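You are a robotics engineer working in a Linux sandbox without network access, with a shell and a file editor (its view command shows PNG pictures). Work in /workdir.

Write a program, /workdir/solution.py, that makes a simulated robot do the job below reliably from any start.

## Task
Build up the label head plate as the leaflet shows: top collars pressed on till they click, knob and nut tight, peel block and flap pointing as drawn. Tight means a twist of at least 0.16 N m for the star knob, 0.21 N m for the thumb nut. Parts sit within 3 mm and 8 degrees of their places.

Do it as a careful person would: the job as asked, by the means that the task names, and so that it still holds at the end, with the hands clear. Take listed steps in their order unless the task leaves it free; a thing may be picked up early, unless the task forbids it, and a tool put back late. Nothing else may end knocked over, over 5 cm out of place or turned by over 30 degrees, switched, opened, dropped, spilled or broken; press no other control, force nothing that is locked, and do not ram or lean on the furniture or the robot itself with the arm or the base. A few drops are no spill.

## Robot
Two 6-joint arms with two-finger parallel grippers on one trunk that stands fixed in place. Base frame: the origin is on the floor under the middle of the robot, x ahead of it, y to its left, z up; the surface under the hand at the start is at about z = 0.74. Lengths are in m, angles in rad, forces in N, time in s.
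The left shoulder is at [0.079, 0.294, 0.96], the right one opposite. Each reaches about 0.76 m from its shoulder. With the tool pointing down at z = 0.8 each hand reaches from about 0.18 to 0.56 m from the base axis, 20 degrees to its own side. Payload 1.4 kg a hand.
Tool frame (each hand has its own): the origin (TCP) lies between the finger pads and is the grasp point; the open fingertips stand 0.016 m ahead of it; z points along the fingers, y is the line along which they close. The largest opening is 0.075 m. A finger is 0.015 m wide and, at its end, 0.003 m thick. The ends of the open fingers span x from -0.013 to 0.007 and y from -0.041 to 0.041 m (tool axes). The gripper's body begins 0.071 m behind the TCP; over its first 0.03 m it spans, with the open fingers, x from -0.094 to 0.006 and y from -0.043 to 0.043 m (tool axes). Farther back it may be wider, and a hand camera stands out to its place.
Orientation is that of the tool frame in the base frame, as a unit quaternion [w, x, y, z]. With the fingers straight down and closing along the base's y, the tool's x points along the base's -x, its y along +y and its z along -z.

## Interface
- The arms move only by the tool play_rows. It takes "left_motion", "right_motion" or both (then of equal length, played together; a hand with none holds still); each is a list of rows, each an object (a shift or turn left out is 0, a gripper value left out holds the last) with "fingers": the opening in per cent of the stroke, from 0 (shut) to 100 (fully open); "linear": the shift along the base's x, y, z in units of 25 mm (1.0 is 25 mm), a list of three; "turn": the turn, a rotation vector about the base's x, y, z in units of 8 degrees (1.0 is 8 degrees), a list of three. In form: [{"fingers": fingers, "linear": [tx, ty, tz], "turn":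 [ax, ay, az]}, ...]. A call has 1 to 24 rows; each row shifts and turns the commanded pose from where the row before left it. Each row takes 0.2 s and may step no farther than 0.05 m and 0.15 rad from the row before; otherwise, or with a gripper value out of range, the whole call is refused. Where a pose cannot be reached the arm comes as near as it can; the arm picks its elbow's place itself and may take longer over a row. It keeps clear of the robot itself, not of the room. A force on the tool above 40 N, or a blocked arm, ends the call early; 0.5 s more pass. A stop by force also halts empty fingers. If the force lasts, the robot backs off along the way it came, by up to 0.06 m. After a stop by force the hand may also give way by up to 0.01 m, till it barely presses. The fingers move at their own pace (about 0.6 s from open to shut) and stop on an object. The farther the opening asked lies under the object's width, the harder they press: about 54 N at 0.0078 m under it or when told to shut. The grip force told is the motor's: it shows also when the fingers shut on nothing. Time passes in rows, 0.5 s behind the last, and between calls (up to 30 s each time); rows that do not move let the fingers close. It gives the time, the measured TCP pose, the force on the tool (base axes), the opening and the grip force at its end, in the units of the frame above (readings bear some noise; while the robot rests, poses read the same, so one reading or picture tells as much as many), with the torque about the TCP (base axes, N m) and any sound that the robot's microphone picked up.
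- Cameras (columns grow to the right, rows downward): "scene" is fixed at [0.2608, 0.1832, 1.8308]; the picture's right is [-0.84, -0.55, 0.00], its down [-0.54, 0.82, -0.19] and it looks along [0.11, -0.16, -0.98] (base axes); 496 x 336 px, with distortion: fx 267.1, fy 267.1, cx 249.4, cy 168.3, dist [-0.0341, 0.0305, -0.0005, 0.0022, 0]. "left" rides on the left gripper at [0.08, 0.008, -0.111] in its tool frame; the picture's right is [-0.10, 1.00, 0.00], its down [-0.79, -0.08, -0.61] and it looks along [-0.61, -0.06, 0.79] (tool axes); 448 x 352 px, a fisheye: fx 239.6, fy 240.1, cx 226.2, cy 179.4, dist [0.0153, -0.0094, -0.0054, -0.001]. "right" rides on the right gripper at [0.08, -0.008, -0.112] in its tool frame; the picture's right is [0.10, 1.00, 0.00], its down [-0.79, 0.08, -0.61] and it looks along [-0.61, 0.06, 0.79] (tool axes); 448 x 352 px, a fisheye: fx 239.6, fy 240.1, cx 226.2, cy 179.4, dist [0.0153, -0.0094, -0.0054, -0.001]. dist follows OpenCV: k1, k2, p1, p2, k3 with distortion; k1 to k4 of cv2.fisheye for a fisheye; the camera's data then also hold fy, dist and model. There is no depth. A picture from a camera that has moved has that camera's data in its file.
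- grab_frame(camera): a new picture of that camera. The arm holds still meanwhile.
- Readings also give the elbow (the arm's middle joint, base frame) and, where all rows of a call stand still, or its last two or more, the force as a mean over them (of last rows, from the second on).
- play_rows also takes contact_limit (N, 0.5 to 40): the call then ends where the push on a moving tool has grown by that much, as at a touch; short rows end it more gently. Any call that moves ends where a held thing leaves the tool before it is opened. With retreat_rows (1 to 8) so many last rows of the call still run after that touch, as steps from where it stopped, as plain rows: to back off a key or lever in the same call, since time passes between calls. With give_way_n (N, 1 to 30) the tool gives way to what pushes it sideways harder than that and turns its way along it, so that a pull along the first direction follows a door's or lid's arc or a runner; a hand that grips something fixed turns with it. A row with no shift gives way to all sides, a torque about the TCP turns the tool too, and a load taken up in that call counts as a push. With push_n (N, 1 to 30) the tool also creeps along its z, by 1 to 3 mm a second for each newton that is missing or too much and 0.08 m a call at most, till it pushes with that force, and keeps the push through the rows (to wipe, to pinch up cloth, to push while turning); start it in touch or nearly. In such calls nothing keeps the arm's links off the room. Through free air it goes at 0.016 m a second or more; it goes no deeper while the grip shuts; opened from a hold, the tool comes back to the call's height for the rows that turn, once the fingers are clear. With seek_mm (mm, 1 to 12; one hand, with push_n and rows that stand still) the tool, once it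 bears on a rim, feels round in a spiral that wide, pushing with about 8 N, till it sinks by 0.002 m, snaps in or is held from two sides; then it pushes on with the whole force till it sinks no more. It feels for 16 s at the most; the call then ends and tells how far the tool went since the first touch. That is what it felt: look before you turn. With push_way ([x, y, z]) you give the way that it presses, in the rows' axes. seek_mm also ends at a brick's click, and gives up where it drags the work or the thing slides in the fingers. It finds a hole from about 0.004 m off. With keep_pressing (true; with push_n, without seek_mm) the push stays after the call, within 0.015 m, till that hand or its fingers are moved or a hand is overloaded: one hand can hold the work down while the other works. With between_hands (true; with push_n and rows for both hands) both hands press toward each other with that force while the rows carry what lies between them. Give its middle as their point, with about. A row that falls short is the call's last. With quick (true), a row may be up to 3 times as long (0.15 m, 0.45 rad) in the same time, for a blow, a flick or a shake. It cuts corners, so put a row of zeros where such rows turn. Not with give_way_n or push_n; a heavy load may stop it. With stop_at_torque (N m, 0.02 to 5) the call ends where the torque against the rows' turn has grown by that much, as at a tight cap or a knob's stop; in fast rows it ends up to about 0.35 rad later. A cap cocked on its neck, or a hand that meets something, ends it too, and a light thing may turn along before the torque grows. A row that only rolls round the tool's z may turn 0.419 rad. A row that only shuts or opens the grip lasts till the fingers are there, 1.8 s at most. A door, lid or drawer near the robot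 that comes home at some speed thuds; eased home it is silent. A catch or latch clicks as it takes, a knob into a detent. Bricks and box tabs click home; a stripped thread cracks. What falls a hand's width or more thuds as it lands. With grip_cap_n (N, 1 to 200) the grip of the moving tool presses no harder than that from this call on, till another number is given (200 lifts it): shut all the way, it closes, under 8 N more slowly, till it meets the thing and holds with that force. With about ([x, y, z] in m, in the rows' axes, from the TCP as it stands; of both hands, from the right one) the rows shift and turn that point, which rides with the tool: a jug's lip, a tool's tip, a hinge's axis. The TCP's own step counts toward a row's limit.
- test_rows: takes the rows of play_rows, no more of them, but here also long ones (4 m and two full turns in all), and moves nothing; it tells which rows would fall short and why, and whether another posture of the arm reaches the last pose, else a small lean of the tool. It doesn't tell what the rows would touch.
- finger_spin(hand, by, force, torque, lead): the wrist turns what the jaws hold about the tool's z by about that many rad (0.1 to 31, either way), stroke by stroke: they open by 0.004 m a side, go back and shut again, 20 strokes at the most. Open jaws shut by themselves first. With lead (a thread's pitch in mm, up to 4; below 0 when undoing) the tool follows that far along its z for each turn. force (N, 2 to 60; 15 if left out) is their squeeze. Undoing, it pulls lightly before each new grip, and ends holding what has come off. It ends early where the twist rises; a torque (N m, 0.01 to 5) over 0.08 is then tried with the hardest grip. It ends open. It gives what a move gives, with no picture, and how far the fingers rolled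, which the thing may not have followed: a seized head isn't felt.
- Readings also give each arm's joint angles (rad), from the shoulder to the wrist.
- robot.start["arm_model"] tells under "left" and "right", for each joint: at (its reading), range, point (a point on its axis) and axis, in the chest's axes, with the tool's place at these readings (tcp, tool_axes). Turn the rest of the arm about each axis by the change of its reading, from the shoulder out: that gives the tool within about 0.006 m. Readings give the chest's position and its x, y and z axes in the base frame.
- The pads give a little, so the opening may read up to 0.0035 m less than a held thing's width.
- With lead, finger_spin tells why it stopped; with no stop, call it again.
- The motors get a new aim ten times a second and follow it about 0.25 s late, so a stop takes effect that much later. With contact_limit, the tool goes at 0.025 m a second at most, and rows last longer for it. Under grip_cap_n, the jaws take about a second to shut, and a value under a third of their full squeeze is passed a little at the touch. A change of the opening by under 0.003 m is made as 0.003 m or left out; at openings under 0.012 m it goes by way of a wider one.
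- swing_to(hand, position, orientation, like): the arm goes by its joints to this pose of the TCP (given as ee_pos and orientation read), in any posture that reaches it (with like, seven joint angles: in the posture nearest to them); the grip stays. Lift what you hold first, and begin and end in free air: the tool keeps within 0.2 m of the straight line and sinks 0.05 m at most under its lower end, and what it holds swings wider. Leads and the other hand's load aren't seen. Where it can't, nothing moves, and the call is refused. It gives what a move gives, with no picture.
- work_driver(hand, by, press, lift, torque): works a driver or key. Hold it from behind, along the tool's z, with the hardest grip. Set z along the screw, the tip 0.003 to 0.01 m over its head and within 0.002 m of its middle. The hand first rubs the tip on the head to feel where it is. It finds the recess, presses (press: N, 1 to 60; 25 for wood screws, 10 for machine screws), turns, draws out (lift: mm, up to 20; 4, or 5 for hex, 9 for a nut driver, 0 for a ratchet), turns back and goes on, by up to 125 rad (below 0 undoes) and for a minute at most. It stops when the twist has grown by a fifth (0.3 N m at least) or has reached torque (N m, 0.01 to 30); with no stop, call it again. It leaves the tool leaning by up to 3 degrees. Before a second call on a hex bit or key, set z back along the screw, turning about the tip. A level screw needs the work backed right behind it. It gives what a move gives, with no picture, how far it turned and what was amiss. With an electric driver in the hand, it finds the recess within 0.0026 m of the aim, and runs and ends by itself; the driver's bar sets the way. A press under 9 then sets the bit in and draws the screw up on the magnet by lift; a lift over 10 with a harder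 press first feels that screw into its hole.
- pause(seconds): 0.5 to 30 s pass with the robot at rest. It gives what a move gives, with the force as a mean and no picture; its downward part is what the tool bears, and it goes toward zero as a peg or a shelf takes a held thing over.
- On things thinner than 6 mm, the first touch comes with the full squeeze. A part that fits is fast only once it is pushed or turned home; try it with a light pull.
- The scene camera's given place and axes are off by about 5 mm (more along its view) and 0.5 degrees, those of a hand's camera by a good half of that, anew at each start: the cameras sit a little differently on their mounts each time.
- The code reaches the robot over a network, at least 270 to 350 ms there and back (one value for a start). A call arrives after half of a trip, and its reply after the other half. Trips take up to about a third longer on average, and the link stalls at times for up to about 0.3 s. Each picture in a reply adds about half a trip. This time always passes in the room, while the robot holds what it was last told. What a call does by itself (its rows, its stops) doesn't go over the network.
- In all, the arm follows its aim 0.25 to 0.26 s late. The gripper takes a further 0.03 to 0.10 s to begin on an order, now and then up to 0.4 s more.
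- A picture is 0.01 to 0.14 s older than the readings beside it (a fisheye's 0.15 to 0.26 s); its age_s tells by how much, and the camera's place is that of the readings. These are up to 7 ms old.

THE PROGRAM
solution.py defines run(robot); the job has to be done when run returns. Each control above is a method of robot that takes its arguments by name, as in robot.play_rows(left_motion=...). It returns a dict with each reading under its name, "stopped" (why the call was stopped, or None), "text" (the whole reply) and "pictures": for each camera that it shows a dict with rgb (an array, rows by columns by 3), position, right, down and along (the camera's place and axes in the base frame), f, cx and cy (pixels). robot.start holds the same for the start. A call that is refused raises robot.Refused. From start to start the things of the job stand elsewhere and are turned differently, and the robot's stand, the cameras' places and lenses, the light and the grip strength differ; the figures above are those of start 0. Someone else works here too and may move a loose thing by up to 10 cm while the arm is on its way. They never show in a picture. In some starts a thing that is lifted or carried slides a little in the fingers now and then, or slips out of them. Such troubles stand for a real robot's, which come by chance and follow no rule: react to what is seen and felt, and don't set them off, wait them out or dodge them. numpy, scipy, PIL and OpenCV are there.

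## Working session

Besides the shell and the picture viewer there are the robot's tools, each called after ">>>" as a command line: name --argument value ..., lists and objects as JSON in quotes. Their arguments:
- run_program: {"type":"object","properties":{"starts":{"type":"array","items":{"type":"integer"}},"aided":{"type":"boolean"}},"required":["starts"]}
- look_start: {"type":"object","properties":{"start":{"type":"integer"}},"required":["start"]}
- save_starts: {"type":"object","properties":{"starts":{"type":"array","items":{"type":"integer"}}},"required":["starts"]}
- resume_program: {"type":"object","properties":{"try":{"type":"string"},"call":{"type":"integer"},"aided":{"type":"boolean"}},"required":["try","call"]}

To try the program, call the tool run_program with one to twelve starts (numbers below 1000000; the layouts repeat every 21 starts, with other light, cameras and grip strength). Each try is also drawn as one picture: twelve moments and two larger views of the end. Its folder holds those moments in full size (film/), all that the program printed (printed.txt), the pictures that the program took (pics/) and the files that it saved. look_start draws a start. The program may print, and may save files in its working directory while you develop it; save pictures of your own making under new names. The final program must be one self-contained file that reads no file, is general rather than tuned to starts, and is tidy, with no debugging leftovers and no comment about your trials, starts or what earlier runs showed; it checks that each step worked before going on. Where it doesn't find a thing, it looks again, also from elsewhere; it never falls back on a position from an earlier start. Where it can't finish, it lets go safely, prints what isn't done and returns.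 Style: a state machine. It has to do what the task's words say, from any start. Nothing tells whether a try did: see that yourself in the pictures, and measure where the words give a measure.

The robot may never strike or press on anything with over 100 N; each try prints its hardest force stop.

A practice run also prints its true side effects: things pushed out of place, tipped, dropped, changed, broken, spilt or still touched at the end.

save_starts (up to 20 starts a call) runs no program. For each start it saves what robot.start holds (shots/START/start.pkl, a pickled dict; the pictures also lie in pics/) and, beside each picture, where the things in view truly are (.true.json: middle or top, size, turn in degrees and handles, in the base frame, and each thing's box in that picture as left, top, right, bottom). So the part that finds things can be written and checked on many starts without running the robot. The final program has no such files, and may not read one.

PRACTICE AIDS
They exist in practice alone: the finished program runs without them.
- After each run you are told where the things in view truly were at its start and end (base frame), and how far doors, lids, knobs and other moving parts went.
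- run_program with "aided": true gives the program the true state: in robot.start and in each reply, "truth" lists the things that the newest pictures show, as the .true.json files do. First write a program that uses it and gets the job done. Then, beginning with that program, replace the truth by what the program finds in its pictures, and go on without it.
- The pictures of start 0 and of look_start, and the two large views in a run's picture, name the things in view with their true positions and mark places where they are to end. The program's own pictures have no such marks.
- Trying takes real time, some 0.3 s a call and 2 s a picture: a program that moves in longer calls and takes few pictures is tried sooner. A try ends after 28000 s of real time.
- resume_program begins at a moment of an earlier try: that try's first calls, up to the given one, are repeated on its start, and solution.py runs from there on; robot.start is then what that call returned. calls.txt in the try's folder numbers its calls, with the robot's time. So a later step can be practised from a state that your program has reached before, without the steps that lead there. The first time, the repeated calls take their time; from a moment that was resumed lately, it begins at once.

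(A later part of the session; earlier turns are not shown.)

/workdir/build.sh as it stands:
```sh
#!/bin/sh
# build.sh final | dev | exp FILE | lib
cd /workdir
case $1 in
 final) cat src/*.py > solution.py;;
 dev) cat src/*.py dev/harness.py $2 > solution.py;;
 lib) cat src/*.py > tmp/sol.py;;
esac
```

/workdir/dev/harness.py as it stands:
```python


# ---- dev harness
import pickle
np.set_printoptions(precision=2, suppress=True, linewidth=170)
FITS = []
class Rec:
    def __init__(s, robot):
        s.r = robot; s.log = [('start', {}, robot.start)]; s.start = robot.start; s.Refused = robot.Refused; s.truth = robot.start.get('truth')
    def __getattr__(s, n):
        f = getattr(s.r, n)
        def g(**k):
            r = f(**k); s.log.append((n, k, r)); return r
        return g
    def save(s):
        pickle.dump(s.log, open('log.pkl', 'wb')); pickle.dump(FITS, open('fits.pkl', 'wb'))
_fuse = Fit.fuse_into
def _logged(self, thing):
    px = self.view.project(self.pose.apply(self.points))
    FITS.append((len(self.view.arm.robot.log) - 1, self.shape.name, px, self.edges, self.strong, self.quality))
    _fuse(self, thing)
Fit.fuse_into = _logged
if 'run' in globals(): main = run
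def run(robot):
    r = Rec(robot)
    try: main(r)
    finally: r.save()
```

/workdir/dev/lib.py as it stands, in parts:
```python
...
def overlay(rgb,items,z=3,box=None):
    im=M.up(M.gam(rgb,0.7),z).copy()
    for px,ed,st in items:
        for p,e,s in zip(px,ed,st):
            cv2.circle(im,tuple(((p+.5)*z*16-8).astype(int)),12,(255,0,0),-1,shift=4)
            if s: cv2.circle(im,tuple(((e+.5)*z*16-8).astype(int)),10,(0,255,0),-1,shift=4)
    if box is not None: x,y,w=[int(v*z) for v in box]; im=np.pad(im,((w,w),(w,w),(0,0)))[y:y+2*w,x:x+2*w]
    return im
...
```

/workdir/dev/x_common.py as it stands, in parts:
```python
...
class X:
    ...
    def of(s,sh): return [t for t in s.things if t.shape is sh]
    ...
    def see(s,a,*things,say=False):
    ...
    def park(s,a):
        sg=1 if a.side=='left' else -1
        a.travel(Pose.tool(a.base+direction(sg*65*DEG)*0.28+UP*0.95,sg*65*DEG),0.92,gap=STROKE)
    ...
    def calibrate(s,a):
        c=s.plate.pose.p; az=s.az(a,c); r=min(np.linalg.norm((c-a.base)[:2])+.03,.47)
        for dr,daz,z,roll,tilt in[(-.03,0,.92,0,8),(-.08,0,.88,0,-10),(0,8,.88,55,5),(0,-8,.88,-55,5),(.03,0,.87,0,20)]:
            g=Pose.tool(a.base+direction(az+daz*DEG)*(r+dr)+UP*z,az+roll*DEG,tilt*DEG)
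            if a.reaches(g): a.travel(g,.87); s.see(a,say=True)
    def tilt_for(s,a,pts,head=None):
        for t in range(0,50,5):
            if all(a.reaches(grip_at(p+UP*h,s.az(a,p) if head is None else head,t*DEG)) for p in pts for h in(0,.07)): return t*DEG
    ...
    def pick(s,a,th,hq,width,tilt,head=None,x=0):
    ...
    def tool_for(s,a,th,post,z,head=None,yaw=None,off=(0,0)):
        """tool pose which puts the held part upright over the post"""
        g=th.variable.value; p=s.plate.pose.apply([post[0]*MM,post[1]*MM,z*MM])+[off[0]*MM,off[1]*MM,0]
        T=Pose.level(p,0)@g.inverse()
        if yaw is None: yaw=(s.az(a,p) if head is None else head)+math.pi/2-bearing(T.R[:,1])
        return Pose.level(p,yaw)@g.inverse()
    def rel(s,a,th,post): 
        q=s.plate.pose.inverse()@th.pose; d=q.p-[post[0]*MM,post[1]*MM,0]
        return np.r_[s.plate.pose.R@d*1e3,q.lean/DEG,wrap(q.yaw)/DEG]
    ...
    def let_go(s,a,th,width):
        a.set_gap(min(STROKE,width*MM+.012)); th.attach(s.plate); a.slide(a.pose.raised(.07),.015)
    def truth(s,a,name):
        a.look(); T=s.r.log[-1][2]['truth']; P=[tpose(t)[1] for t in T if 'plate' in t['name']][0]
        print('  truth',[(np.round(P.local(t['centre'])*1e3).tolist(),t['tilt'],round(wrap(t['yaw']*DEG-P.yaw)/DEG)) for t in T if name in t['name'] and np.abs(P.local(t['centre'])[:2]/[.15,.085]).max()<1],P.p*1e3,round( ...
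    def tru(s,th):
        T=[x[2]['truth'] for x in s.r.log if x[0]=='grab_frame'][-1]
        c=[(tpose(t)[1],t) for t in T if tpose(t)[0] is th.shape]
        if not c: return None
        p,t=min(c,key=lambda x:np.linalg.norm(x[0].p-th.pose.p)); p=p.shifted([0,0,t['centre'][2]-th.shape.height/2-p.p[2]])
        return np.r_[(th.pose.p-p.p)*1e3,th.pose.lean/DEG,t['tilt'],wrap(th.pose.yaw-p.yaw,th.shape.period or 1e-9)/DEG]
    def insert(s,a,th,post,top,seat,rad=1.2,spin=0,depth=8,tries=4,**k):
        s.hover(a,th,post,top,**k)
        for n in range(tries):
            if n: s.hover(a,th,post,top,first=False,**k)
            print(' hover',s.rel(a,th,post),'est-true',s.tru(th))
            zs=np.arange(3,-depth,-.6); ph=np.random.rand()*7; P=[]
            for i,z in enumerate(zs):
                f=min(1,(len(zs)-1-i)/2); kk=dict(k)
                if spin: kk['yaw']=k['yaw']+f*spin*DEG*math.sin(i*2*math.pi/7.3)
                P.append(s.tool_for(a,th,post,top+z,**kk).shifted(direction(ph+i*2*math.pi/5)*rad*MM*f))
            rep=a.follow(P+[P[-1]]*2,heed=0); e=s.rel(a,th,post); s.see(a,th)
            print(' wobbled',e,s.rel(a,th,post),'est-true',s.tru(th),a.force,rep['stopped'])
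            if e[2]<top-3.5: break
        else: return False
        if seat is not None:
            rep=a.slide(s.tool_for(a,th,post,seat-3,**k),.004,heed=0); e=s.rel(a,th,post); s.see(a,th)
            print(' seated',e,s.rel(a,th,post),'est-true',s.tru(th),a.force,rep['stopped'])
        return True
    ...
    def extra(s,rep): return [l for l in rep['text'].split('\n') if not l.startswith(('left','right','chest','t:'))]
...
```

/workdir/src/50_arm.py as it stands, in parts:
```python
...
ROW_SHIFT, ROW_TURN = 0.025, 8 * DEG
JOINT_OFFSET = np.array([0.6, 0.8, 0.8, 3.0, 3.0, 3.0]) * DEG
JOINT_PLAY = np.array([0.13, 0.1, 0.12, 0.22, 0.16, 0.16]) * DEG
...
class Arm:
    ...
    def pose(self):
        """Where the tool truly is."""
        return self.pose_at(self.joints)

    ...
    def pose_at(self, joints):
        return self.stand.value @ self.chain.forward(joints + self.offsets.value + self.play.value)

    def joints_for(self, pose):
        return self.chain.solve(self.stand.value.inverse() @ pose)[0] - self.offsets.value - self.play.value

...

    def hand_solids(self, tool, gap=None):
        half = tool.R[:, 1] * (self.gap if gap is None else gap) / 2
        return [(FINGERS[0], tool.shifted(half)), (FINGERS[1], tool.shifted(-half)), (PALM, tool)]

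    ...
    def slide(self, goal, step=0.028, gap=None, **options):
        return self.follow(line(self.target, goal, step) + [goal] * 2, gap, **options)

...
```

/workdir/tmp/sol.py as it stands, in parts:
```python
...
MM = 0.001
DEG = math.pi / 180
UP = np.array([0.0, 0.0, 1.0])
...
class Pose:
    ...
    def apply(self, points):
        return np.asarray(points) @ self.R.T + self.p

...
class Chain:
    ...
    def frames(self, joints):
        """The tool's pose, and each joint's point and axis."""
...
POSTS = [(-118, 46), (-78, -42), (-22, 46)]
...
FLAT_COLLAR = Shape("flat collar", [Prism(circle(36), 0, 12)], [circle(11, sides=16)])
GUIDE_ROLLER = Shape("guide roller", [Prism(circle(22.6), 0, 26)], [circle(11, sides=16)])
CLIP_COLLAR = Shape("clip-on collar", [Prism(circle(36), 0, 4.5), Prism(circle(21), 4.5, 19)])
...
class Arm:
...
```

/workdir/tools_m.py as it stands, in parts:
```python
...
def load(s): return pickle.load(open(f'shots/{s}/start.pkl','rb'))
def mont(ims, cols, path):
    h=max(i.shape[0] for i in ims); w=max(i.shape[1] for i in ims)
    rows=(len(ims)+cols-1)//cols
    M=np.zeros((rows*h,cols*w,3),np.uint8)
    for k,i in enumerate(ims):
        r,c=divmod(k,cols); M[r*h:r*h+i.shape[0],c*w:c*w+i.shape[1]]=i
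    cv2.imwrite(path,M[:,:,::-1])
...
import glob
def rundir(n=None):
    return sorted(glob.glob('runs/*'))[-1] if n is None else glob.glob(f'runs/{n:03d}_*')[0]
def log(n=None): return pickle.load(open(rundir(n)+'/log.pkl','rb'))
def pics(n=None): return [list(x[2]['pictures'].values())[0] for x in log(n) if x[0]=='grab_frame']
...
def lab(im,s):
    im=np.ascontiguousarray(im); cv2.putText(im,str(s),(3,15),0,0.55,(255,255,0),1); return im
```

```bash
cd /workdir
python3 - <<'EOF'
s=open('src/50_arm.py').read()
s=s.replace("[goal] * 2","[goal] * SETTLING_ROWS")
s=s.replace("JOINT_OFFSET =","SETTLING_ROWS = 5\nJOINT_STIFFNESS = np.array([80.0, 80.0, 80.0, 10.0, 10.0, 10.0])\nJOINT_OFFSET =",1)
s=s.replace('''    def hand_solids(''','''    def straining(self, pose, force):
        """The pose to aim at so that the soft joints, held at `pose`, push with this force."""
        joints = self.joints_for(pose)
        tool, points, axes = self.chain.frames(joints + self.offsets.value)
        torques = (np.cross(tool.p - points, force) * axes).sum(axis=1)
        return self.pose_at(joints + torques / JOINT_STIFFNESS)

    def hand_solids(''')
open('src/50_arm.py','w').write(s)
s=open('dev/x_common.py').read()
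s=s.replace("[P[-1]]*2,heed=0); e=s.rel","[P[-1]]*5,heed=0); e=s.rel")
open('dev/x_common.py','w').write(s)
EOF
cat > dev/e_x.py <<'EOF'
def main(r):
    s=X(r); L,R=s.arms['left'],s.arms['right']
    for a,o,post in((R,L,POSTS[2]),(L,R,POSTS[0])):
        s.park(o); s.calibrate(a)
        for sh,hq,w,seat in((FLAT_COLLAR,8,36,0),(GUIDE_ROLLER,17,23,12),(CLIP_COLLAR,13,22,None)):
            th=min([t for t in s.of(sh) if t.parent is None],key=lambda t:np.linalg.norm(t.pose.p-a.base))
            tilt=s.tilt_for(a,[th.pose.p+UP*hq*MM,s.plate.pose.apply([post[0]*MM,post[1]*MM,.03])]); print(sh.name,'tilt',tilt/DEG)
            s.pick(a,th,hq,w,tilt); print('est-true',s.tru(th))
            assert s.insert(a,th,post,53,seat)
            if seat is None:
                g=s.tool_for(a,th,post,38)
                for F in(0,5,10,15,20,25,30):
                    rep=a.slide(a.straining(g,-UP*F),.006,heed=0); print('  press',F,s.rel(a,th,post),a.force,s.extra(rep),rep['stopped'],a.gap)
                    if F%10==0: s.see(a,th); s.truth(a,'clip'); print(s.tru(th))
                rep=a.slide(g,.01,heed=0); print('  relax',s.rel(a,th,post),a.force)
            s.let_go(a,th,w); s.truth(a,sh.name)
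    print(('.'*100+'\n')*40)
EOF
cat dev/x_common.py dev/e_x.py > tmp/e.py; ./build.sh dev tmp/e.py
```

```text
(no output)
```

>>> run_program --starts '[33,54]' --aided true

```text
start 33: the program crashed; ended at 465 s after 271 calls; force stops 0; side effects: rp cap0 is still touched; picture: runs/022_start33/film.png
truly, at the start (base frame, m): label head plate middle [0.363, -0.194, 0.774], turned -10.0 degrees; flat collar middle [0.375, 0.114, 0.75], turned -71.0 degrees; guide roller middle [0.439, 0.136, 0.757], turned -71.0 degrees; flat collar middle [0.396, 0.051, 0.75], turned -71.0 degrees; guide roller middle [0.461, 0.074, 0.757], turned -71.0 degrees; flat collar middle [0.418, -0.011, 0.75], turned -71.0 degrees; guide roller middle [0.482, 0.011, 0.757], turned -71.0 degrees; drive roller middle [0.279, -0.466, 0.761], turned -60.0 degrees; clamp disc middle [0.312, -0.523, 0.748], turned -60.0 degrees; peel block middle [0.355, -0.463, 0.753], turned -60.0 degrees; wipe-down flap middle [0.408, -0.422, 0.757], turned -60.0 degrees; clip-on collar middle [0.503, 0.158, 0.753], turned 19.0 degrees; clip-on collar middle [0.525, 0.096, 0.753], turned 19.0 degrees; clip-on collar middle [0.547, 0.034, 0.753], turned 19.0 degrees; star knob middle [0.343, -0.577, 0.753], turned 30.0 degrees; thumb nut middle [0.459, -0.514, 0.752], turned 30.0 degrees
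truly, at the end (base frame, m): label head plate middle [0.363, -0.194, 0.774], turned -10.0 degrees; flat collar middle [0.255, -0.128, 0.761], turned -107.0 degrees; guide roller middle [0.255, -0.128, 0.78], turned -113.0 degrees; flat collar middle [0.397, 0.052, 0.75], turned -71.0 degrees; guide roller middle [0.461, 0.074, 0.757], turned -71.0 degrees; flat collar middle [0.442, 0.011, 0.75], turned -68.0 degrees; guide roller middle [0.35, -0.145, 0.768], turned -78.0 degrees; drive roller middle [0.279, -0.466, 0.761], turned -60.0 degrees; clamp disc middle [0.312, -0.523, 0.748], turned -60.0 degrees; peel block middle [0.355, -0.463, 0.753], turned -60.0 degrees; wipe-down flap middle [0.408, -0.422, 0.757], turned -60.0 degrees; clip-on collar middle [0.255, -0.128, 0.816], turned -28.0 degrees; clip-on collar middle [0.525, 0.096, 0.753], turned 19.0 degrees; clip-on collar middle [0.35, -0.145, 0.803], turned 13.0 degrees; star knob middle [0.343, -0.577, 0.753], turned 30.0 degrees; thumb nut middle [0.459, -0.514, 0.752], turned 30.0 degrees
[   1.18   -0.87   45.57    0.53 -101.04] [   0.7    -0.46   45.29    0.5  -101.04] est-true [ 0.75 -0.54  0.55  0.3   1.    0.  ] [-0.48  1.36 -0.38] None
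 seated [   0.95   -0.63   12.62    0.58 -101.07] [   0.39   -0.42   12.31    0.52 -101.04] est-true [ 0.44 -0.47  0.58  0.31  1.    0.  ] [-0.78  2.    1.22] None
  truth [([-118.0, 46.0, 25.0], 0, -103), ([-21.0, 46.0, 13.0], 0, -68)] [ 363. -194.  755.] -10
clip-on collar tilt 5.0
   see plate n64 q1.00 clip- n128 q0.77
   see plate n43 q0.88 clip- n122 q0.73
at grasp [-0.65  0.35 -0.79  0.08  0.04  0.04] [-0.65  0.35 -0.79  0.08  0.04  0.04]
gap 20.8
in hand [0.35 0.35 9.78] [-0.09 -0.   -1.  ]
   see plate n34 q0.79! clip- n79 q0.81
   see plate n51 q0.94 clip- n78 q0.67
in hand [ 0.69  0.09 10.11] [-0.1  -0.   -0.99]
est-true [-0.83 -1.21  0.64  1.94  1.    0.  ]
   see plate n143 q0.99 clip- n79 q0.62
  cheat [ 0.76 -0.44  1.59  0.5   0.    0.  ]
 hover [ -1.11   1.85  55.3    0.57 -21.57] est-true [ 0.97 -0.13  0.16  0.56  1.    0.  ]
 wobbled [  0.29  -1.25  51.97   0.69 -21.48] [ -0.    -0.95  51.88   0.55 -21.67] est-true [ 1.08 -0.92  0.75  0.32  1.   -0.  ] [ 1.5  -3.21  2.12] None
  cheat [ 1.38 -0.16  0.77  0.21  1.   -0.  ]
 hover [ -0.73   0.51  58.19   0.28 -21.77] est-true [ 1.36 -0.46  0.05  0.31  1.    0.  ]
 wobbled [  0.31  -0.88  51.93   0.6  -21.86] [ -0.17  -0.68  51.79   0.54 -21.92] est-true [ 0.92 -0.65  0.66  0.36  2.    0.  ] [ 1.43 -2.85  1.98] None
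  cheat [ 0.61 -1.03 -0.04  0.11  1.   -0.  ]
 hover [ -0.27  -0.08  61.15   0.41 -22.05] est-true [ 0.82 -0.04  1.03  0.18  2.   -0.  ]
 wobbled [  0.6   -0.81  51.89   0.83 -22.01] [  0.14  -0.4   51.95   0.66 -22.1 ] est-true [ 1.24 -0.36  0.83  0.47  2.   -0.  ] [ 0.36 -1.09  1.76] None
  cheat [ 0.76 -0.46  1.19  0.15  1.   -0.  ]
 hover [ -0.56   0.29  59.18   0.36 -22.18] est-true [ 0.54 -0.66  0.07  0.14  1.    0.  ]
 wobbled [  0.94  -0.94  51.34   0.51 -22.19] [  0.31  -0.79  51.23   0.36 -22.14] est-true [ 0.41 -0.74  0.12  0.31  2.    0.  ] [ 0.14 -0.48  2.35] None
Traceback (most recent call last):
  File "solution.py", line 750, in run
    try: main(r)
         ~~~~^^^
  File "solution.py", line 901, in main
    assert s.insert(a,th,post,53,seat)
           ~~~~~~~~^^^^^^^^^^^^^^^^^^^
AssertionError

start 54: the program crashed; ended at 471 s after 270 calls; force stops 0; side effects: rp cap0 is still touched; picture: runs/022_start54/film.png
truly, at the start (base frame, m): label head plate middle [0.363, -0.194, 0.774], turned -10.0 degrees; flat collar middle [0.375, 0.114, 0.75], turned -71.0 degrees; guide roller middle [0.439, 0.136, 0.757], turned -71.0 degrees; flat collar middle [0.396, 0.051, 0.75], turned -71.0 degrees; guide roller middle [0.461, 0.074, 0.757], turned -71.0 degrees; flat collar middle [0.418, -0.011, 0.75], turned -71.0 degrees; guide roller middle [0.482, 0.011, 0.757], turned -71.0 degrees; drive roller middle [0.279, -0.466, 0.761], turned -60.0 degrees; clamp disc middle [0.312, -0.523, 0.748], turned -60.0 degrees; peel block middle [0.355, -0.463, 0.753], turned -60.0 degrees; wipe-down flap middle [0.408, -0.422, 0.757], turned -60.0 degrees; clip-on collar middle [0.503, 0.158, 0.753], turned 19.0 degrees; clip-on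 collar middle [0.525, 0.096, 0.753], turned 19.0 degrees; clip-on collar middle [0.547, 0.034, 0.753], turned 19.0 degrees; star knob middle [0.343, -0.577, 0.753], turned 30.0 degrees; thumb nut middle [0.459, -0.514, 0.752], turned 30.0 degrees
truly, at the end (base frame, m): label head plate middle [0.363, -0.194, 0.774], turned -10.0 degrees; flat collar middle [0.255, -0.128, 0.761], turned -107.0 degrees; guide roller middle [0.255, -0.128, 0.78], turned -113.0 degrees; flat collar middle [0.397, 0.051, 0.75], turned -71.0 degrees; guide roller middle [0.461, 0.074, 0.757], turned -71.0 degrees; flat collar middle [0.35, -0.145, 0.761], turned -81.0 degrees; guide roller middle [0.35, -0.145, 0.78], turned -79.0 degrees; drive roller middle [0.279, -0.466, 0.761], turned -60.0 degrees; clamp disc middle [0.312, -0.523, 0.748], turned -60.0 degrees; peel block middle [0.355, -0.463, 0.753], turned -60.0 degrees; wipe-down flap middle [0.408, -0.422, 0.757], turned -60.0 degrees; clip-on collar middle [0.253, -0.128, 0.818], turned -29.0 degrees; clip-on collar middle [0.525, 0.096, 0.753], turned 19.0 degrees; clip-on collar middle [0.35, -0.145, 0.803], turned 13.0 degrees; star knob middle [0.343, -0.577, 0.753], turned 30.0 degrees; thumb nut middle [0.459, -0.514, 0.752], turned 30.0 degrees
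bbled [   1.86   -0.31   43.77    0.48 -103.3 ] [   1.04   -0.11   43.61    0.43 -103.29] est-true [ 1.11 -0.55 -0.09  0.38  1.    0.  ] [ 1.33 -3.36  0.13] None
 seated [   1.46   -0.49   12.27    0.7  -103.29] [   0.7     0.07   12.13    0.57 -103.34] est-true [ 0.77 -0.37  0.43  0.49  1.    0.  ] [ 0.16 -0.23  1.2 ] None
  truth [([-118.0, 46.0, 25.0], 0, -103), ([-21.0, 46.0, 25.0], 0, -69)] [ 363. -194.  755.] -10
clip-on collar tilt 5.0
   see plate n64 q0.86 clip- n128 q0.76
   see plate n45 q0.71! clip- n122 q0.71
at grasp [-1.98  1.06 -1.2   0.05  0.38 -0.07] [-0.4  -0.03  0.46  0.    0.05 -0.07]
gap 34.5
in hand [-0.93  0.45  8.56] [-0.08 -0.   -1.  ]
   see plate n34 q0.74! clip- n99 q0.56
   see plate n52 q0.81 clip- n100 q0.54
in hand [-1.01 -0.06  9.02] [-0.08 -0.02 -1.  ]
est-true [-0.72 -0.5   1.21  1.05  1.   -0.  ]
   see plate n137 q0.85 clip- n100 q0.59
  cheat [ 0.17 -0.72  1.06  0.44  1.   -0.  ]
 hover [  0.58   0.3   57.8    0.39 -18.19] est-true [ 0.66 -1.02  0.72  0.2   2.   -0.  ]
 wobbled [  1.44  -1.05  51.82   0.71 -18.29] [  0.87  -0.81  51.65   0.76 -18.24] est-true [ 0.94 -1.13  0.57  0.58  1.    0.  ] [ 2.13 -3.97  2.77] None
  cheat [ 0.8  -0.63  0.36  0.23  2.    0.  ]
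 hover [ -1.11  -0.11  58.07   0.35 -18.4 ] est-true [ 0.96 -0.42  1.    0.15  2.   -0.  ]
 wobbled [ -0.49  -1.63  53.98   0.78 -18.42] [ -1.16  -1.29  53.98   0.71 -18.46] est-true [ 0.91 -0.6   0.92  0.59  2.   -0.  ] [ 0.5  -1.07  4.42] None
  cheat [1.43 0.79 0.69 0.11 2.   0.  ]
 hover [ -1.13  -0.43  58.08   0.21 -18.52] est-true [ 0.94 -0.73  1.03  0.12  3.    0.  ]
 wobbled [ -0.19  -1.03  53.63   0.75 -18.58] [ -1.1   -1.11  53.69   0.77 -18.56] est-true [ 0.98 -1.41  0.63  0.67  2.    0.  ] [-0.81  1.89  3.02] None
  cheat [1.25 0.56 1.25 0.13 3.   0.  ]
 hover [ -1.33   1.53  55.94   0.5  -18.46] est-true [ 1.74 -0.77 -0.12  0.58  3.   -0.  ]
 wobbled [ -0.23  -0.16  52.94   0.42 -18.57] [ -0.99  -0.1   52.85   0.39 -18.48] est-true [ 1.08 -0.4  -0.21  0.24  2.   -0.  ] [-0.47  0.97  2.93] None
Traceback (most recent call last):
  File "solution.py", line 750, in run
    try: main(r)
         ~~~~^^^
  File "solution.py", line 901, in main
    assert s.insert(a,th,post,53,seat)
           ~~~~~~~~^^^^^^^^^^^^^^^^^^^
AssertionError
```

```bash
cd /workdir; for d in runs/022*; do ls -la --time-style=full-iso $d/printed.txt; grep -c grab $d/calls.txt; grep -v -e '^   see' -e '^in hand' -e '^   back' -e '^\.\.\.' -e '^at grasp' $d/printed.txt | sed 's/\[ 363. -194.  755.\] -10//' | grep . | cut -c1-190; done
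```

```text
-rw-r--r-- 1 agent agent 8102 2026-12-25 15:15:23.328195575 +0000 runs/022_start33/printed.txt
156
flat collar tilt 0.0
gap 0.0
est-true [-24.96 -20.19  41.88   0.8    0.    -0.  ]
  cheat [ -91.7  -154.96   75.05    0.06    0.     -0.  ]
 hover [ -1.08   0.41  54.68   0.28 -71.3 ] est-true [ -92.58 -154.92   65.68    0.33    0.     -0.  ]
 wobbled [  0.95  -0.01  47.46   0.38 -71.92] [  0.4   -0.11  47.41   0.25 -71.86] est-true [ -91.09 -155.44   58.4     0.19    0.      0.  ] [1.17 0.63 1.07] None
 seated [  1.41   0.04   1.19   0.44 -72.03] [  1.48   0.26   1.65   0.5  -71.88] est-true [ -90.01 -155.06   12.66    0.44    0.      0.  ] [ 0.18 -0.16  0.96] None
  truth [] 
guide roller tilt 14.999999999999998
gap 21.5
est-true [ 0.69  1.81  1.2   0.87  0.   -0.  ]
  cheat [ 1.49 -0.36  0.18  0.13  1.    0.  ]
 hover [  0.39   0.23  58.84   0.13 -72.22] est-true [ 0.88 -0.44 -0.14  0.14  1.   -0.  ]
 wobbled [  0.68  -0.08  45.45   0.34 -72.13] [  0.98   0.18  46.07   0.37 -72.11] est-true [ 1.47 -0.5   0.09  0.28  1.   -0.  ] [0.5  0.43 0.68] None
 seated [  1.34   0.34   9.72   0.27 -72.19] [  1.19   0.38  10.27   0.25 -72.14] est-true [ 0.69 -0.29  0.3   0.16  1.    0.  ] [-0.25  0.03  0.7 ] None
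  truth [([-21.0, 46.0, 13.0], 0, -68)] 
clip-on collar tilt 29.999999999999996
gap 33.7
est-true [-0.02  0.99  2.34  1.72  1.    0.  ]
  cheat [ 0.2  -0.95  1.34  0.06  1.    0.  ]
 hover [-0.29  0.8  59.55  0.21 22.44] est-true [ 1.43 -0.86  0.94  0.11  1.    0.  ]
 wobbled [ 0.5   0.05 46.91  0.03 22.51] [ 1.25  0.2  47.41  0.15 22.46] est-true [ 0.96 -0.46  0.8   0.03  1.   -0.  ] [0.22 0.29 1.55] None
  press 0 [ 1.23  0.4  39.71  0.37 22.39] [-0.49 -0.01  2.93] [] None 0.0337
  truth [([-21.0, 46.0, 49.0], 1, 23)] 
[ 0.91 -0.27  0.9   0.17  1.    0.  ]
  press 5 [ 0.83 -0.01 39.11  0.21 22.33] [-0.64 -0.29  8.1 ] [] None 0.0337
  press 10 [ 0.13 -0.41 38.41  0.21 22.33] [-1.58 -0.35 12.09] [] None 0.0337
  truth [([-21.0, 46.0, 49.0], 1, 23)] 
[ 1.15 -0.4   0.39  0.32  1.    0.  ]
  press 15 [ 0.18 -0.61 38.19  0.28 22.4 ] [-0.29  0.23 16.67] [] None 0.0337
  press 20 [-2.39 -1.78 36.    0.56 22.44] [-0.68  0.2  19.93] ['heard: snap'] None 0.0337
  truth [([-21.0, 46.0, 48.0], 1, 23)] 
[-2.73 -2.27 -2.13  0.67  1.    0.  ]
  press 25 [-4.78 -2.45 33.67  1.   22.48] [ 0.8  0.7 20.6] [] None 0.0337
  press 30 [-5.1  -3.11 32.75  1.14 22.45] [-0.3 -0.7 20.5] [] None 0.0337
  truth [([-21.0, 46.0, 48.0], 0, 23)] 
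[-5.47 -3.66 -5.05  1.35  0.   -0.  ]
  relax [ 3.03  1.43 39.06  0.74 22.23] [-9.87 -5.11 11.08]
  truth [([-21.0, 46.0, 48.0], 0, 23)] 
flat collar tilt 5.0
gap 34.3
est-true [ 0.94 -2.18 -0.73  0.33  1.   -0.  ]
  cheat [ 0.33 -0.85 -0.15  0.13  2.   -0.  ]
 hover [ -0.73   0.78  56.97   0.38 -95.09] est-true [ 0.39 -0.28  0.23  0.21  2.    0.  ]
 wobbled [  1.09  -0.87  45.06   0.57 -95.12] [  0.49  -0.37  44.72   0.55 -95.11] est-true [ 0.61 -0.43 -0.01  0.33  2.   -0.  ] [ 1.1  -2.35  0.27] None
 seated [  0.46  -1.07   1.     0.62 -95.11] [ -0.04  -0.39   0.81   0.57 -95.09] est-true [ 0.09 -0.38  1.07  0.35  2.    0.  ] [-0.92  2.59  1.84] None
  truth [([-118.0, 46.0, 6.0], 0, -97)] 
guide roller tilt 5.0
gap 21.5
est-true [ 0.89 -1.26  0.33  0.49  1.    0.  ]
  cheat [ 0.41 -0.47  0.71  0.23  1.    0.  ]
 hover [  -0.17    0.16   59.56    0.51 -101.13] est-true [ 0.88 -0.94 -0.19  0.34  1.   -0.  ]
 wobbled [   1.18   -0.87   45.57    0.53 -101.04] [   0.7    -0.46   45.29    0.5  -101.04] est-true [ 0.75 -0.54  0.55  0.3   1.    0.  ] [-0.48  1.36 -0.38] None
 seated [   0.95   -0.63   12.62    0.58 -101.07] [   0.39   -0.42   12.31    0.52 -101.04] est-true [ 0.44 -0.47  0.58  0.31  1.    0.  ] [-0.78  2.    1.22] None
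  truth [([-118.0, 46.0, 25.0], 0, -103), ([-21.0, 46.0, 13.0], 0, -68)] 
clip-on collar tilt 5.0
gap 20.8
est-true [-0.83 -1.21  0.64  1.94  1.    0.  ]
  cheat [ 0.76 -0.44  1.59  0.5   0.    0.  ]
 hover [ -1.11   1.85  55.3    0.57 -21.57] est-true [ 0.97 -0.13  0.16  0.56  1.    0.  ]
 wobbled [  0.29  -1.25  51.97   0.69 -21.48] [ -0.    -0.95  51.88   0.55 -21.67] est-true [ 1.08 -0.92  0.75  0.32  1.   -0.  ] [ 1.5  -3.21  2.12] None
  cheat [ 1.38 -0.16  0.77  0.21  1.   -0.  ]
 hover [ -0.73   0.51  58.19   0.28 -21.77] est-true [ 1.36 -0.46  0.05  0.31  1.    0.  ]
 wobbled [  0.31  -0.88  51.93   0.6  -21.86] [ -0.17  -0.68  51.79   0.54 -21.92] est-true [ 0.92 -0.65  0.66  0.36  2.    0.  ] [ 1.43 -2.85  1.98] None
  cheat [ 0.61 -1.03 -0.04  0.11  1.   -0.  ]
 hover [ -0.27  -0.08  61.15   0.41 -22.05] est-true [ 0.82 -0.04  1.03  0.18  2.   -0.  ]
 wobbled [  0.6   -0.81  51.89   0.83 -22.01] [  0.14  -0.4   51.95   0.66 -22.1 ] est-true [ 1.24 -0.36  0.83  0.47  2.   -0.  ] [ 0.36 -1.09  1.76] None
  cheat [ 0.76 -0.46  1.19  0.15  1.   -0.  ]
 hover [ -0.56   0.29  59.18   0.36 -22.18] est-true [ 0.54 -0.66  0.07  0.14  1.    0.  ]
 wobbled [  0.94  -0.94  51.34   0.51 -22.19] [  0.31  -0.79  51.23   0.36 -22.14] est-true [ 0.41 -0.74  0.12  0.31  2.    0.  ] [ 0.14 -0.48  2.35] None
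Traceback (most recent call last):
  File "solution.py", line 750, in run
    try: main(r)
         ~~~~^^^
  File "solution.py", line 901, in main
    assert s.insert(a,th,post,53,seat)
           ~~~~~~~~^^^^^^^^^^^^^^^^^^^
AssertionError
-rw-r--r-- 1 agent agent 8640 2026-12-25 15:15:57.366561751 +0000 runs/022_start54/printed.txt
152
flat collar tilt 0.0
gap 34.2
est-true [-0.33  1.99  0.44  0.39  1.    0.  ]
  cheat [ 1.27 -0.1  -0.48  0.18  1.    0.  ]
 hover [  0.16  -0.61  58.     0.29 -71.79] est-true [ 0.78 -0.05 -0.03  0.21  1.    0.  ]
 wobbled [  0.38  -0.35  46.08   0.24 -72.24] [  0.47  -0.29  45.88   0.27 -72.31] est-true [ 0.11 -0.74 -0.15  0.23  1.    0.  ] [-0.45  0.14  0.54] None
 seated [  0.99   0.44   0.36   0.16 -72.33] [  0.64   0.05   0.4    0.27 -72.25] est-true [ 0.23 -0.39  0.37  0.34  2.    0.  ] [0.29 0.87 3.46] None
  truth [([-21.0, 46.0, 6.0], 0, -71)] 
guide roller tilt 14.999999999999998
gap 21.3
est-true [0.43 0.52 1.47 0.5  1.   0.  ]
  cheat [ 1.6  -0.23 -0.33  0.36  0.   -0.  ]
 hover [ -0.35  -1.13  58.6    0.25 -72.67] est-true [0.24 0.14 0.63 0.26 1.   0.  ]
 wobbled [  0.4    0.61  46.66   0.21 -72.69] [  0.54   0.34  47.06   0.23 -72.63] est-true [ 0.13 -0.39  0.09  0.12  1.    0.  ] [-0.04  0.15  1.02] None
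 seated [  0.97   0.17  12.14   0.23 -72.73] [  1.15   0.04  12.29   0.22 -72.69] est-true [ 0.75 -0.7   0.3   0.12  0.   -0.  ] [-0.54  0.24  3.48] None
  truth [([-21.0, 46.0, 25.0], 0, -69)] 
clip-on collar tilt 29.999999999999996
gap 33.6
est-true [ 0.55 -1.05  2.11  1.68  1.    0.  ]
  cheat [ 0.05 -0.16  0.72  0.16  1.   -0.  ]
 hover [ 0.76  0.05 58.45  0.3  22.03] est-true [-0.58 -0.72  0.87  0.18  1.    0.  ]
 wobbled [ 0.11  0.37 51.85  0.46 22.21] [ 0.48  0.23 52.41  0.44 22.2 ] est-true [ 0.14 -0.55  0.82  0.32  1.   -0.  ] [-3.06 -1.32  7.11] None
  cheat [-0.46 -0.02  1.3   0.43  1.    0.  ]
 hover [ 1.23 -0.02 59.23  0.5  22.03] est-true [0.9  0.21 0.64 0.35 1.   0.  ]
 wobbled [ 1.09  0.9  51.62  0.23 22.13] [ 1.35  0.85 52.15  0.21 22.2 ] est-true [ 1.01  0.09  0.56  0.2   1.   -0.  ] [-2.72 -1.12  6.75] None
  cheat [0.6  0.33 0.07 0.13 1.   0.  ]
 hover [ 0.24  0.17 59.34  0.23 22.14] est-true [-0.1   0.4   0.75  0.11  1.    0.  ]
 wobbled [-0.34  0.25 44.33  0.06 22.03] [ 0.19  0.19 44.71  0.07 22.1 ] est-true [-0.14 -0.58  0.12  0.11  1.    0.  ] [0.95 0.47 1.14] None
  press 0 [ 0.09  0.66 40.03  0.34 22.07] [-0.49 -0.47  3.67] [] None 0.0336
  truth [([-21.0, 46.0, 49.0], 1, 22)] 
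[-0.16 -0.15  0.94  0.23  1.    0.  ]
  press 5 [-0.65  0.55 39.29  0.13 22.26] [-2.41 -1.35  8.05] [] None 0.0336
  press 10 [-0.65 -0.16 38.7   0.15 22.37] [ 0.13  0.3  11.56] [] None 0.0336
  truth [([-21.0, 46.0, 49.0], 1, 23)] 
[-0.13 -0.78  0.19  0.29  1.   -0.  ]
  press 15 [-1.08 -0.15 38.6   0.16 22.58] [-1.56 -0.95 15.55] [] None 0.0336
  press 20 [-3.56 -1.53 36.38  0.48 22.55] [-0.13  0.14 19.72] ['heard: snap'] None 0.0336
  truth [([-21.0, 46.0, 48.0], 1, 23)] 
[-3.65 -2.49 -1.95  0.58  1.    0.  ]
  press 25 [-6.58 -2.06 32.5   1.25 22.58] [ 0.5 -1.  20. ] [] None 0.0336
  press 30 [-6.23 -1.91 33.25  0.98 22.62] [ 0.7 -0.9 20.4] [] None 0.0336
  truth [([-21.0, 46.0, 48.0], 1, 23)] 
[-6.68 -2.96 -5.05  1.21  1.   -0.  ]
  relax [ 2.    1.72 39.49  0.53 22.01] [-8.91 -4.59 10.24]
  truth [([-21.0, 46.0, 48.0], 0, 23)] 
flat collar tilt 5.0
gap 34.2
est-true [-0.58 -0.67  0.25  0.51  1.   -0.  ]
  cheat [0.06 0.7  1.9  0.29 1.   0.  ]
 hover [ -0.12   0.36  57.06   0.26 -95.51] est-true [ 1.03 -0.84  0.35  0.08  2.   -0.  ]
 wobbled [  1.29  -1.07  48.79   0.68 -95.6 ] [  0.56  -0.54  48.66   0.67 -95.45] est-true [ 0.71 -0.77 -0.06  0.45  1.    0.  ] [-1.24  3.35  0.49] None
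 seated [  1.08  -1.2    0.53   0.97 -95.46] [  0.31  -0.72   0.46   0.87 -95.39] est-true [ 0.46 -0.94 -0.26  0.65  1.    0.  ] [-1.38  4.45  0.65] None
  truth [([-118.0, 46.0, 6.0], 0, -97), ([-21.0, 46.0, 6.0], 0, -71)] 
guide roller tilt 5.0
gap 21.6
est-true [ 0.5  -1.54 -0.08  0.53  1.    0.  ]
  cheat [ 0.14 -0.7   0.69  0.19  1.    0.  ]
 hover [   0.19    0.54   59.45    0.13 -103.31] est-true [ 1.26 -0.89  0.74  0.21  1.    0.  ]
 wobbled [   1.86   -0.31   43.77    0.48 -103.3 ] [   1.04   -0.11   43.61    0.43 -103.29] est-true [ 1.11 -0.55 -0.09  0.38  1.    0.  ] [ 1.33 -3.36  0.13] None
 seated [   1.46   -0.49   12.27    0.7  -103.29] [   0.7     0.07   12.13    0.57 -103.34] est-true [ 0.77 -0.37  0.43  0.49  1.    0.  ] [ 0.16 -0.23  1.2 ] None
  truth [([-118.0, 46.0, 25.0], 0, -103), ([-21.0, 46.0, 25.0], 0, -69)] 
clip-on collar tilt 5.0
gap 34.5
est-true [-0.72 -0.5   1.21  1.05  1.   -0.  ]
  cheat [ 0.17 -0.72  1.06  0.44  1.   -0.  ]
 hover [  0.58   0.3   57.8    0.39 -18.19] est-true [ 0.66 -1.02  0.72  0.2   2.   -0.  ]
 wobbled [  1.44  -1.05  51.82   0.71 -18.29] [  0.87  -0.81  51.65   0.76 -18.24] est-true [ 0.94 -1.13  0.57  0.58  1.    0.  ] [ 2.13 -3.97  2.77] None
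  cheat [ 0.8  -0.63  0.36  0.23  2.    0.  ]
 hover [ -1.11  -0.11  58.07   0.35 -18.4 ] est-true [ 0.96 -0.42  1.    0.15  2.   -0.  ]
 wobbled [ -0.49  -1.63  53.98   0.78 -18.42] [ -1.16  -1.29  53.98   0.71 -18.46] est-true [ 0.91 -0.6   0.92  0.59  2.   -0.  ] [ 0.5  -1.07  4.42] None
  cheat [1.43 0.79 0.69 0.11 2.   0.  ]
 hover [ -1.13  -0.43  58.08   0.21 -18.52] est-true [ 0.94 -0.73  1.03  0.12  3.    0.  ]
 wobbled [ -0.19  -1.03  53.63   0.75 -18.58] [ -1.1   -1.11  53.69   0.77 -18.56] est-true [ 0.98 -1.41  0.63  0.67  2.    0.  ] [-0.81  1.89  3.02] None
  cheat [1.25 0.56 1.25 0.13 3.   0.  ]
 hover [ -1.33   1.53  55.94   0.5  -18.46] est-true [ 1.74 -0.77 -0.12  0.58  3.   -0.  ]
 wobbled [ -0.23  -0.16  52.94   0.42 -18.57] [ -0.99  -0.1   52.85   0.39 -18.48] est-true [ 1.08 -0.4  -0.21  0.24  2.   -0.  ] [-0.47  0.97  2.93] None
Traceback (most recent call last):
  File "solution.py", line 750, in run
    try: main(r)
         ~~~~^^^
  File "solution.py", line 901, in main
    assert s.insert(a,th,post,53,seat)
           ~~~~~~~~^^^^^^^^^^^^^^^^^^^
AssertionError
```

```bash
cd /workdir
python3 - <<'EOF'
s=open('tools_m.py').read()
s=s.replace("def rundir(n=None):\n    return sorted(glob.glob('runs/*'))[-1] if n is None else glob.glob(f'runs/{n:03d}_*')[0]",
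"def rundir(n=None):\n    if n is not None and n>999: return glob.glob(f'runs/{int(str(n)[:2]):03d}_start{str(n)[2:]}')[0]\n    return sorted(glob.glob('runs/*'))[-1] if n is None else glob.glob(f'runs/{n:03d}_*')[0]")
open('tools_m.py','w').write(s)
EOF
cat > tmp/v4.py <<'EOF'
exec(open('dev/lib.py').read())
ims=[]
for n,name,ks in((2233,'clip',(1,2,4,5,-12,-9,-7,-1)),(2254,'flat',(1,4)),(2254,'guide',(1,4))):
    L=M.log(n); F=[f for f in pickle.load(open(M.rundir(n)+'/fits.pkl','rb')) if name in f[1]]
    for k in ks:
        f=F[k]; c=f[2].mean(0)
        ims.append(M.lab(overlay(list(L[f[0]][2]['pictures'].values())[0]['rgb'],[],5,(c[0],c[1],45)),'%d %d'%(n,f[0])))
M.mont(ims,4,'tmp/a.png')
EOF
python3 tmp/v4.py
```

```text
(no output)
```

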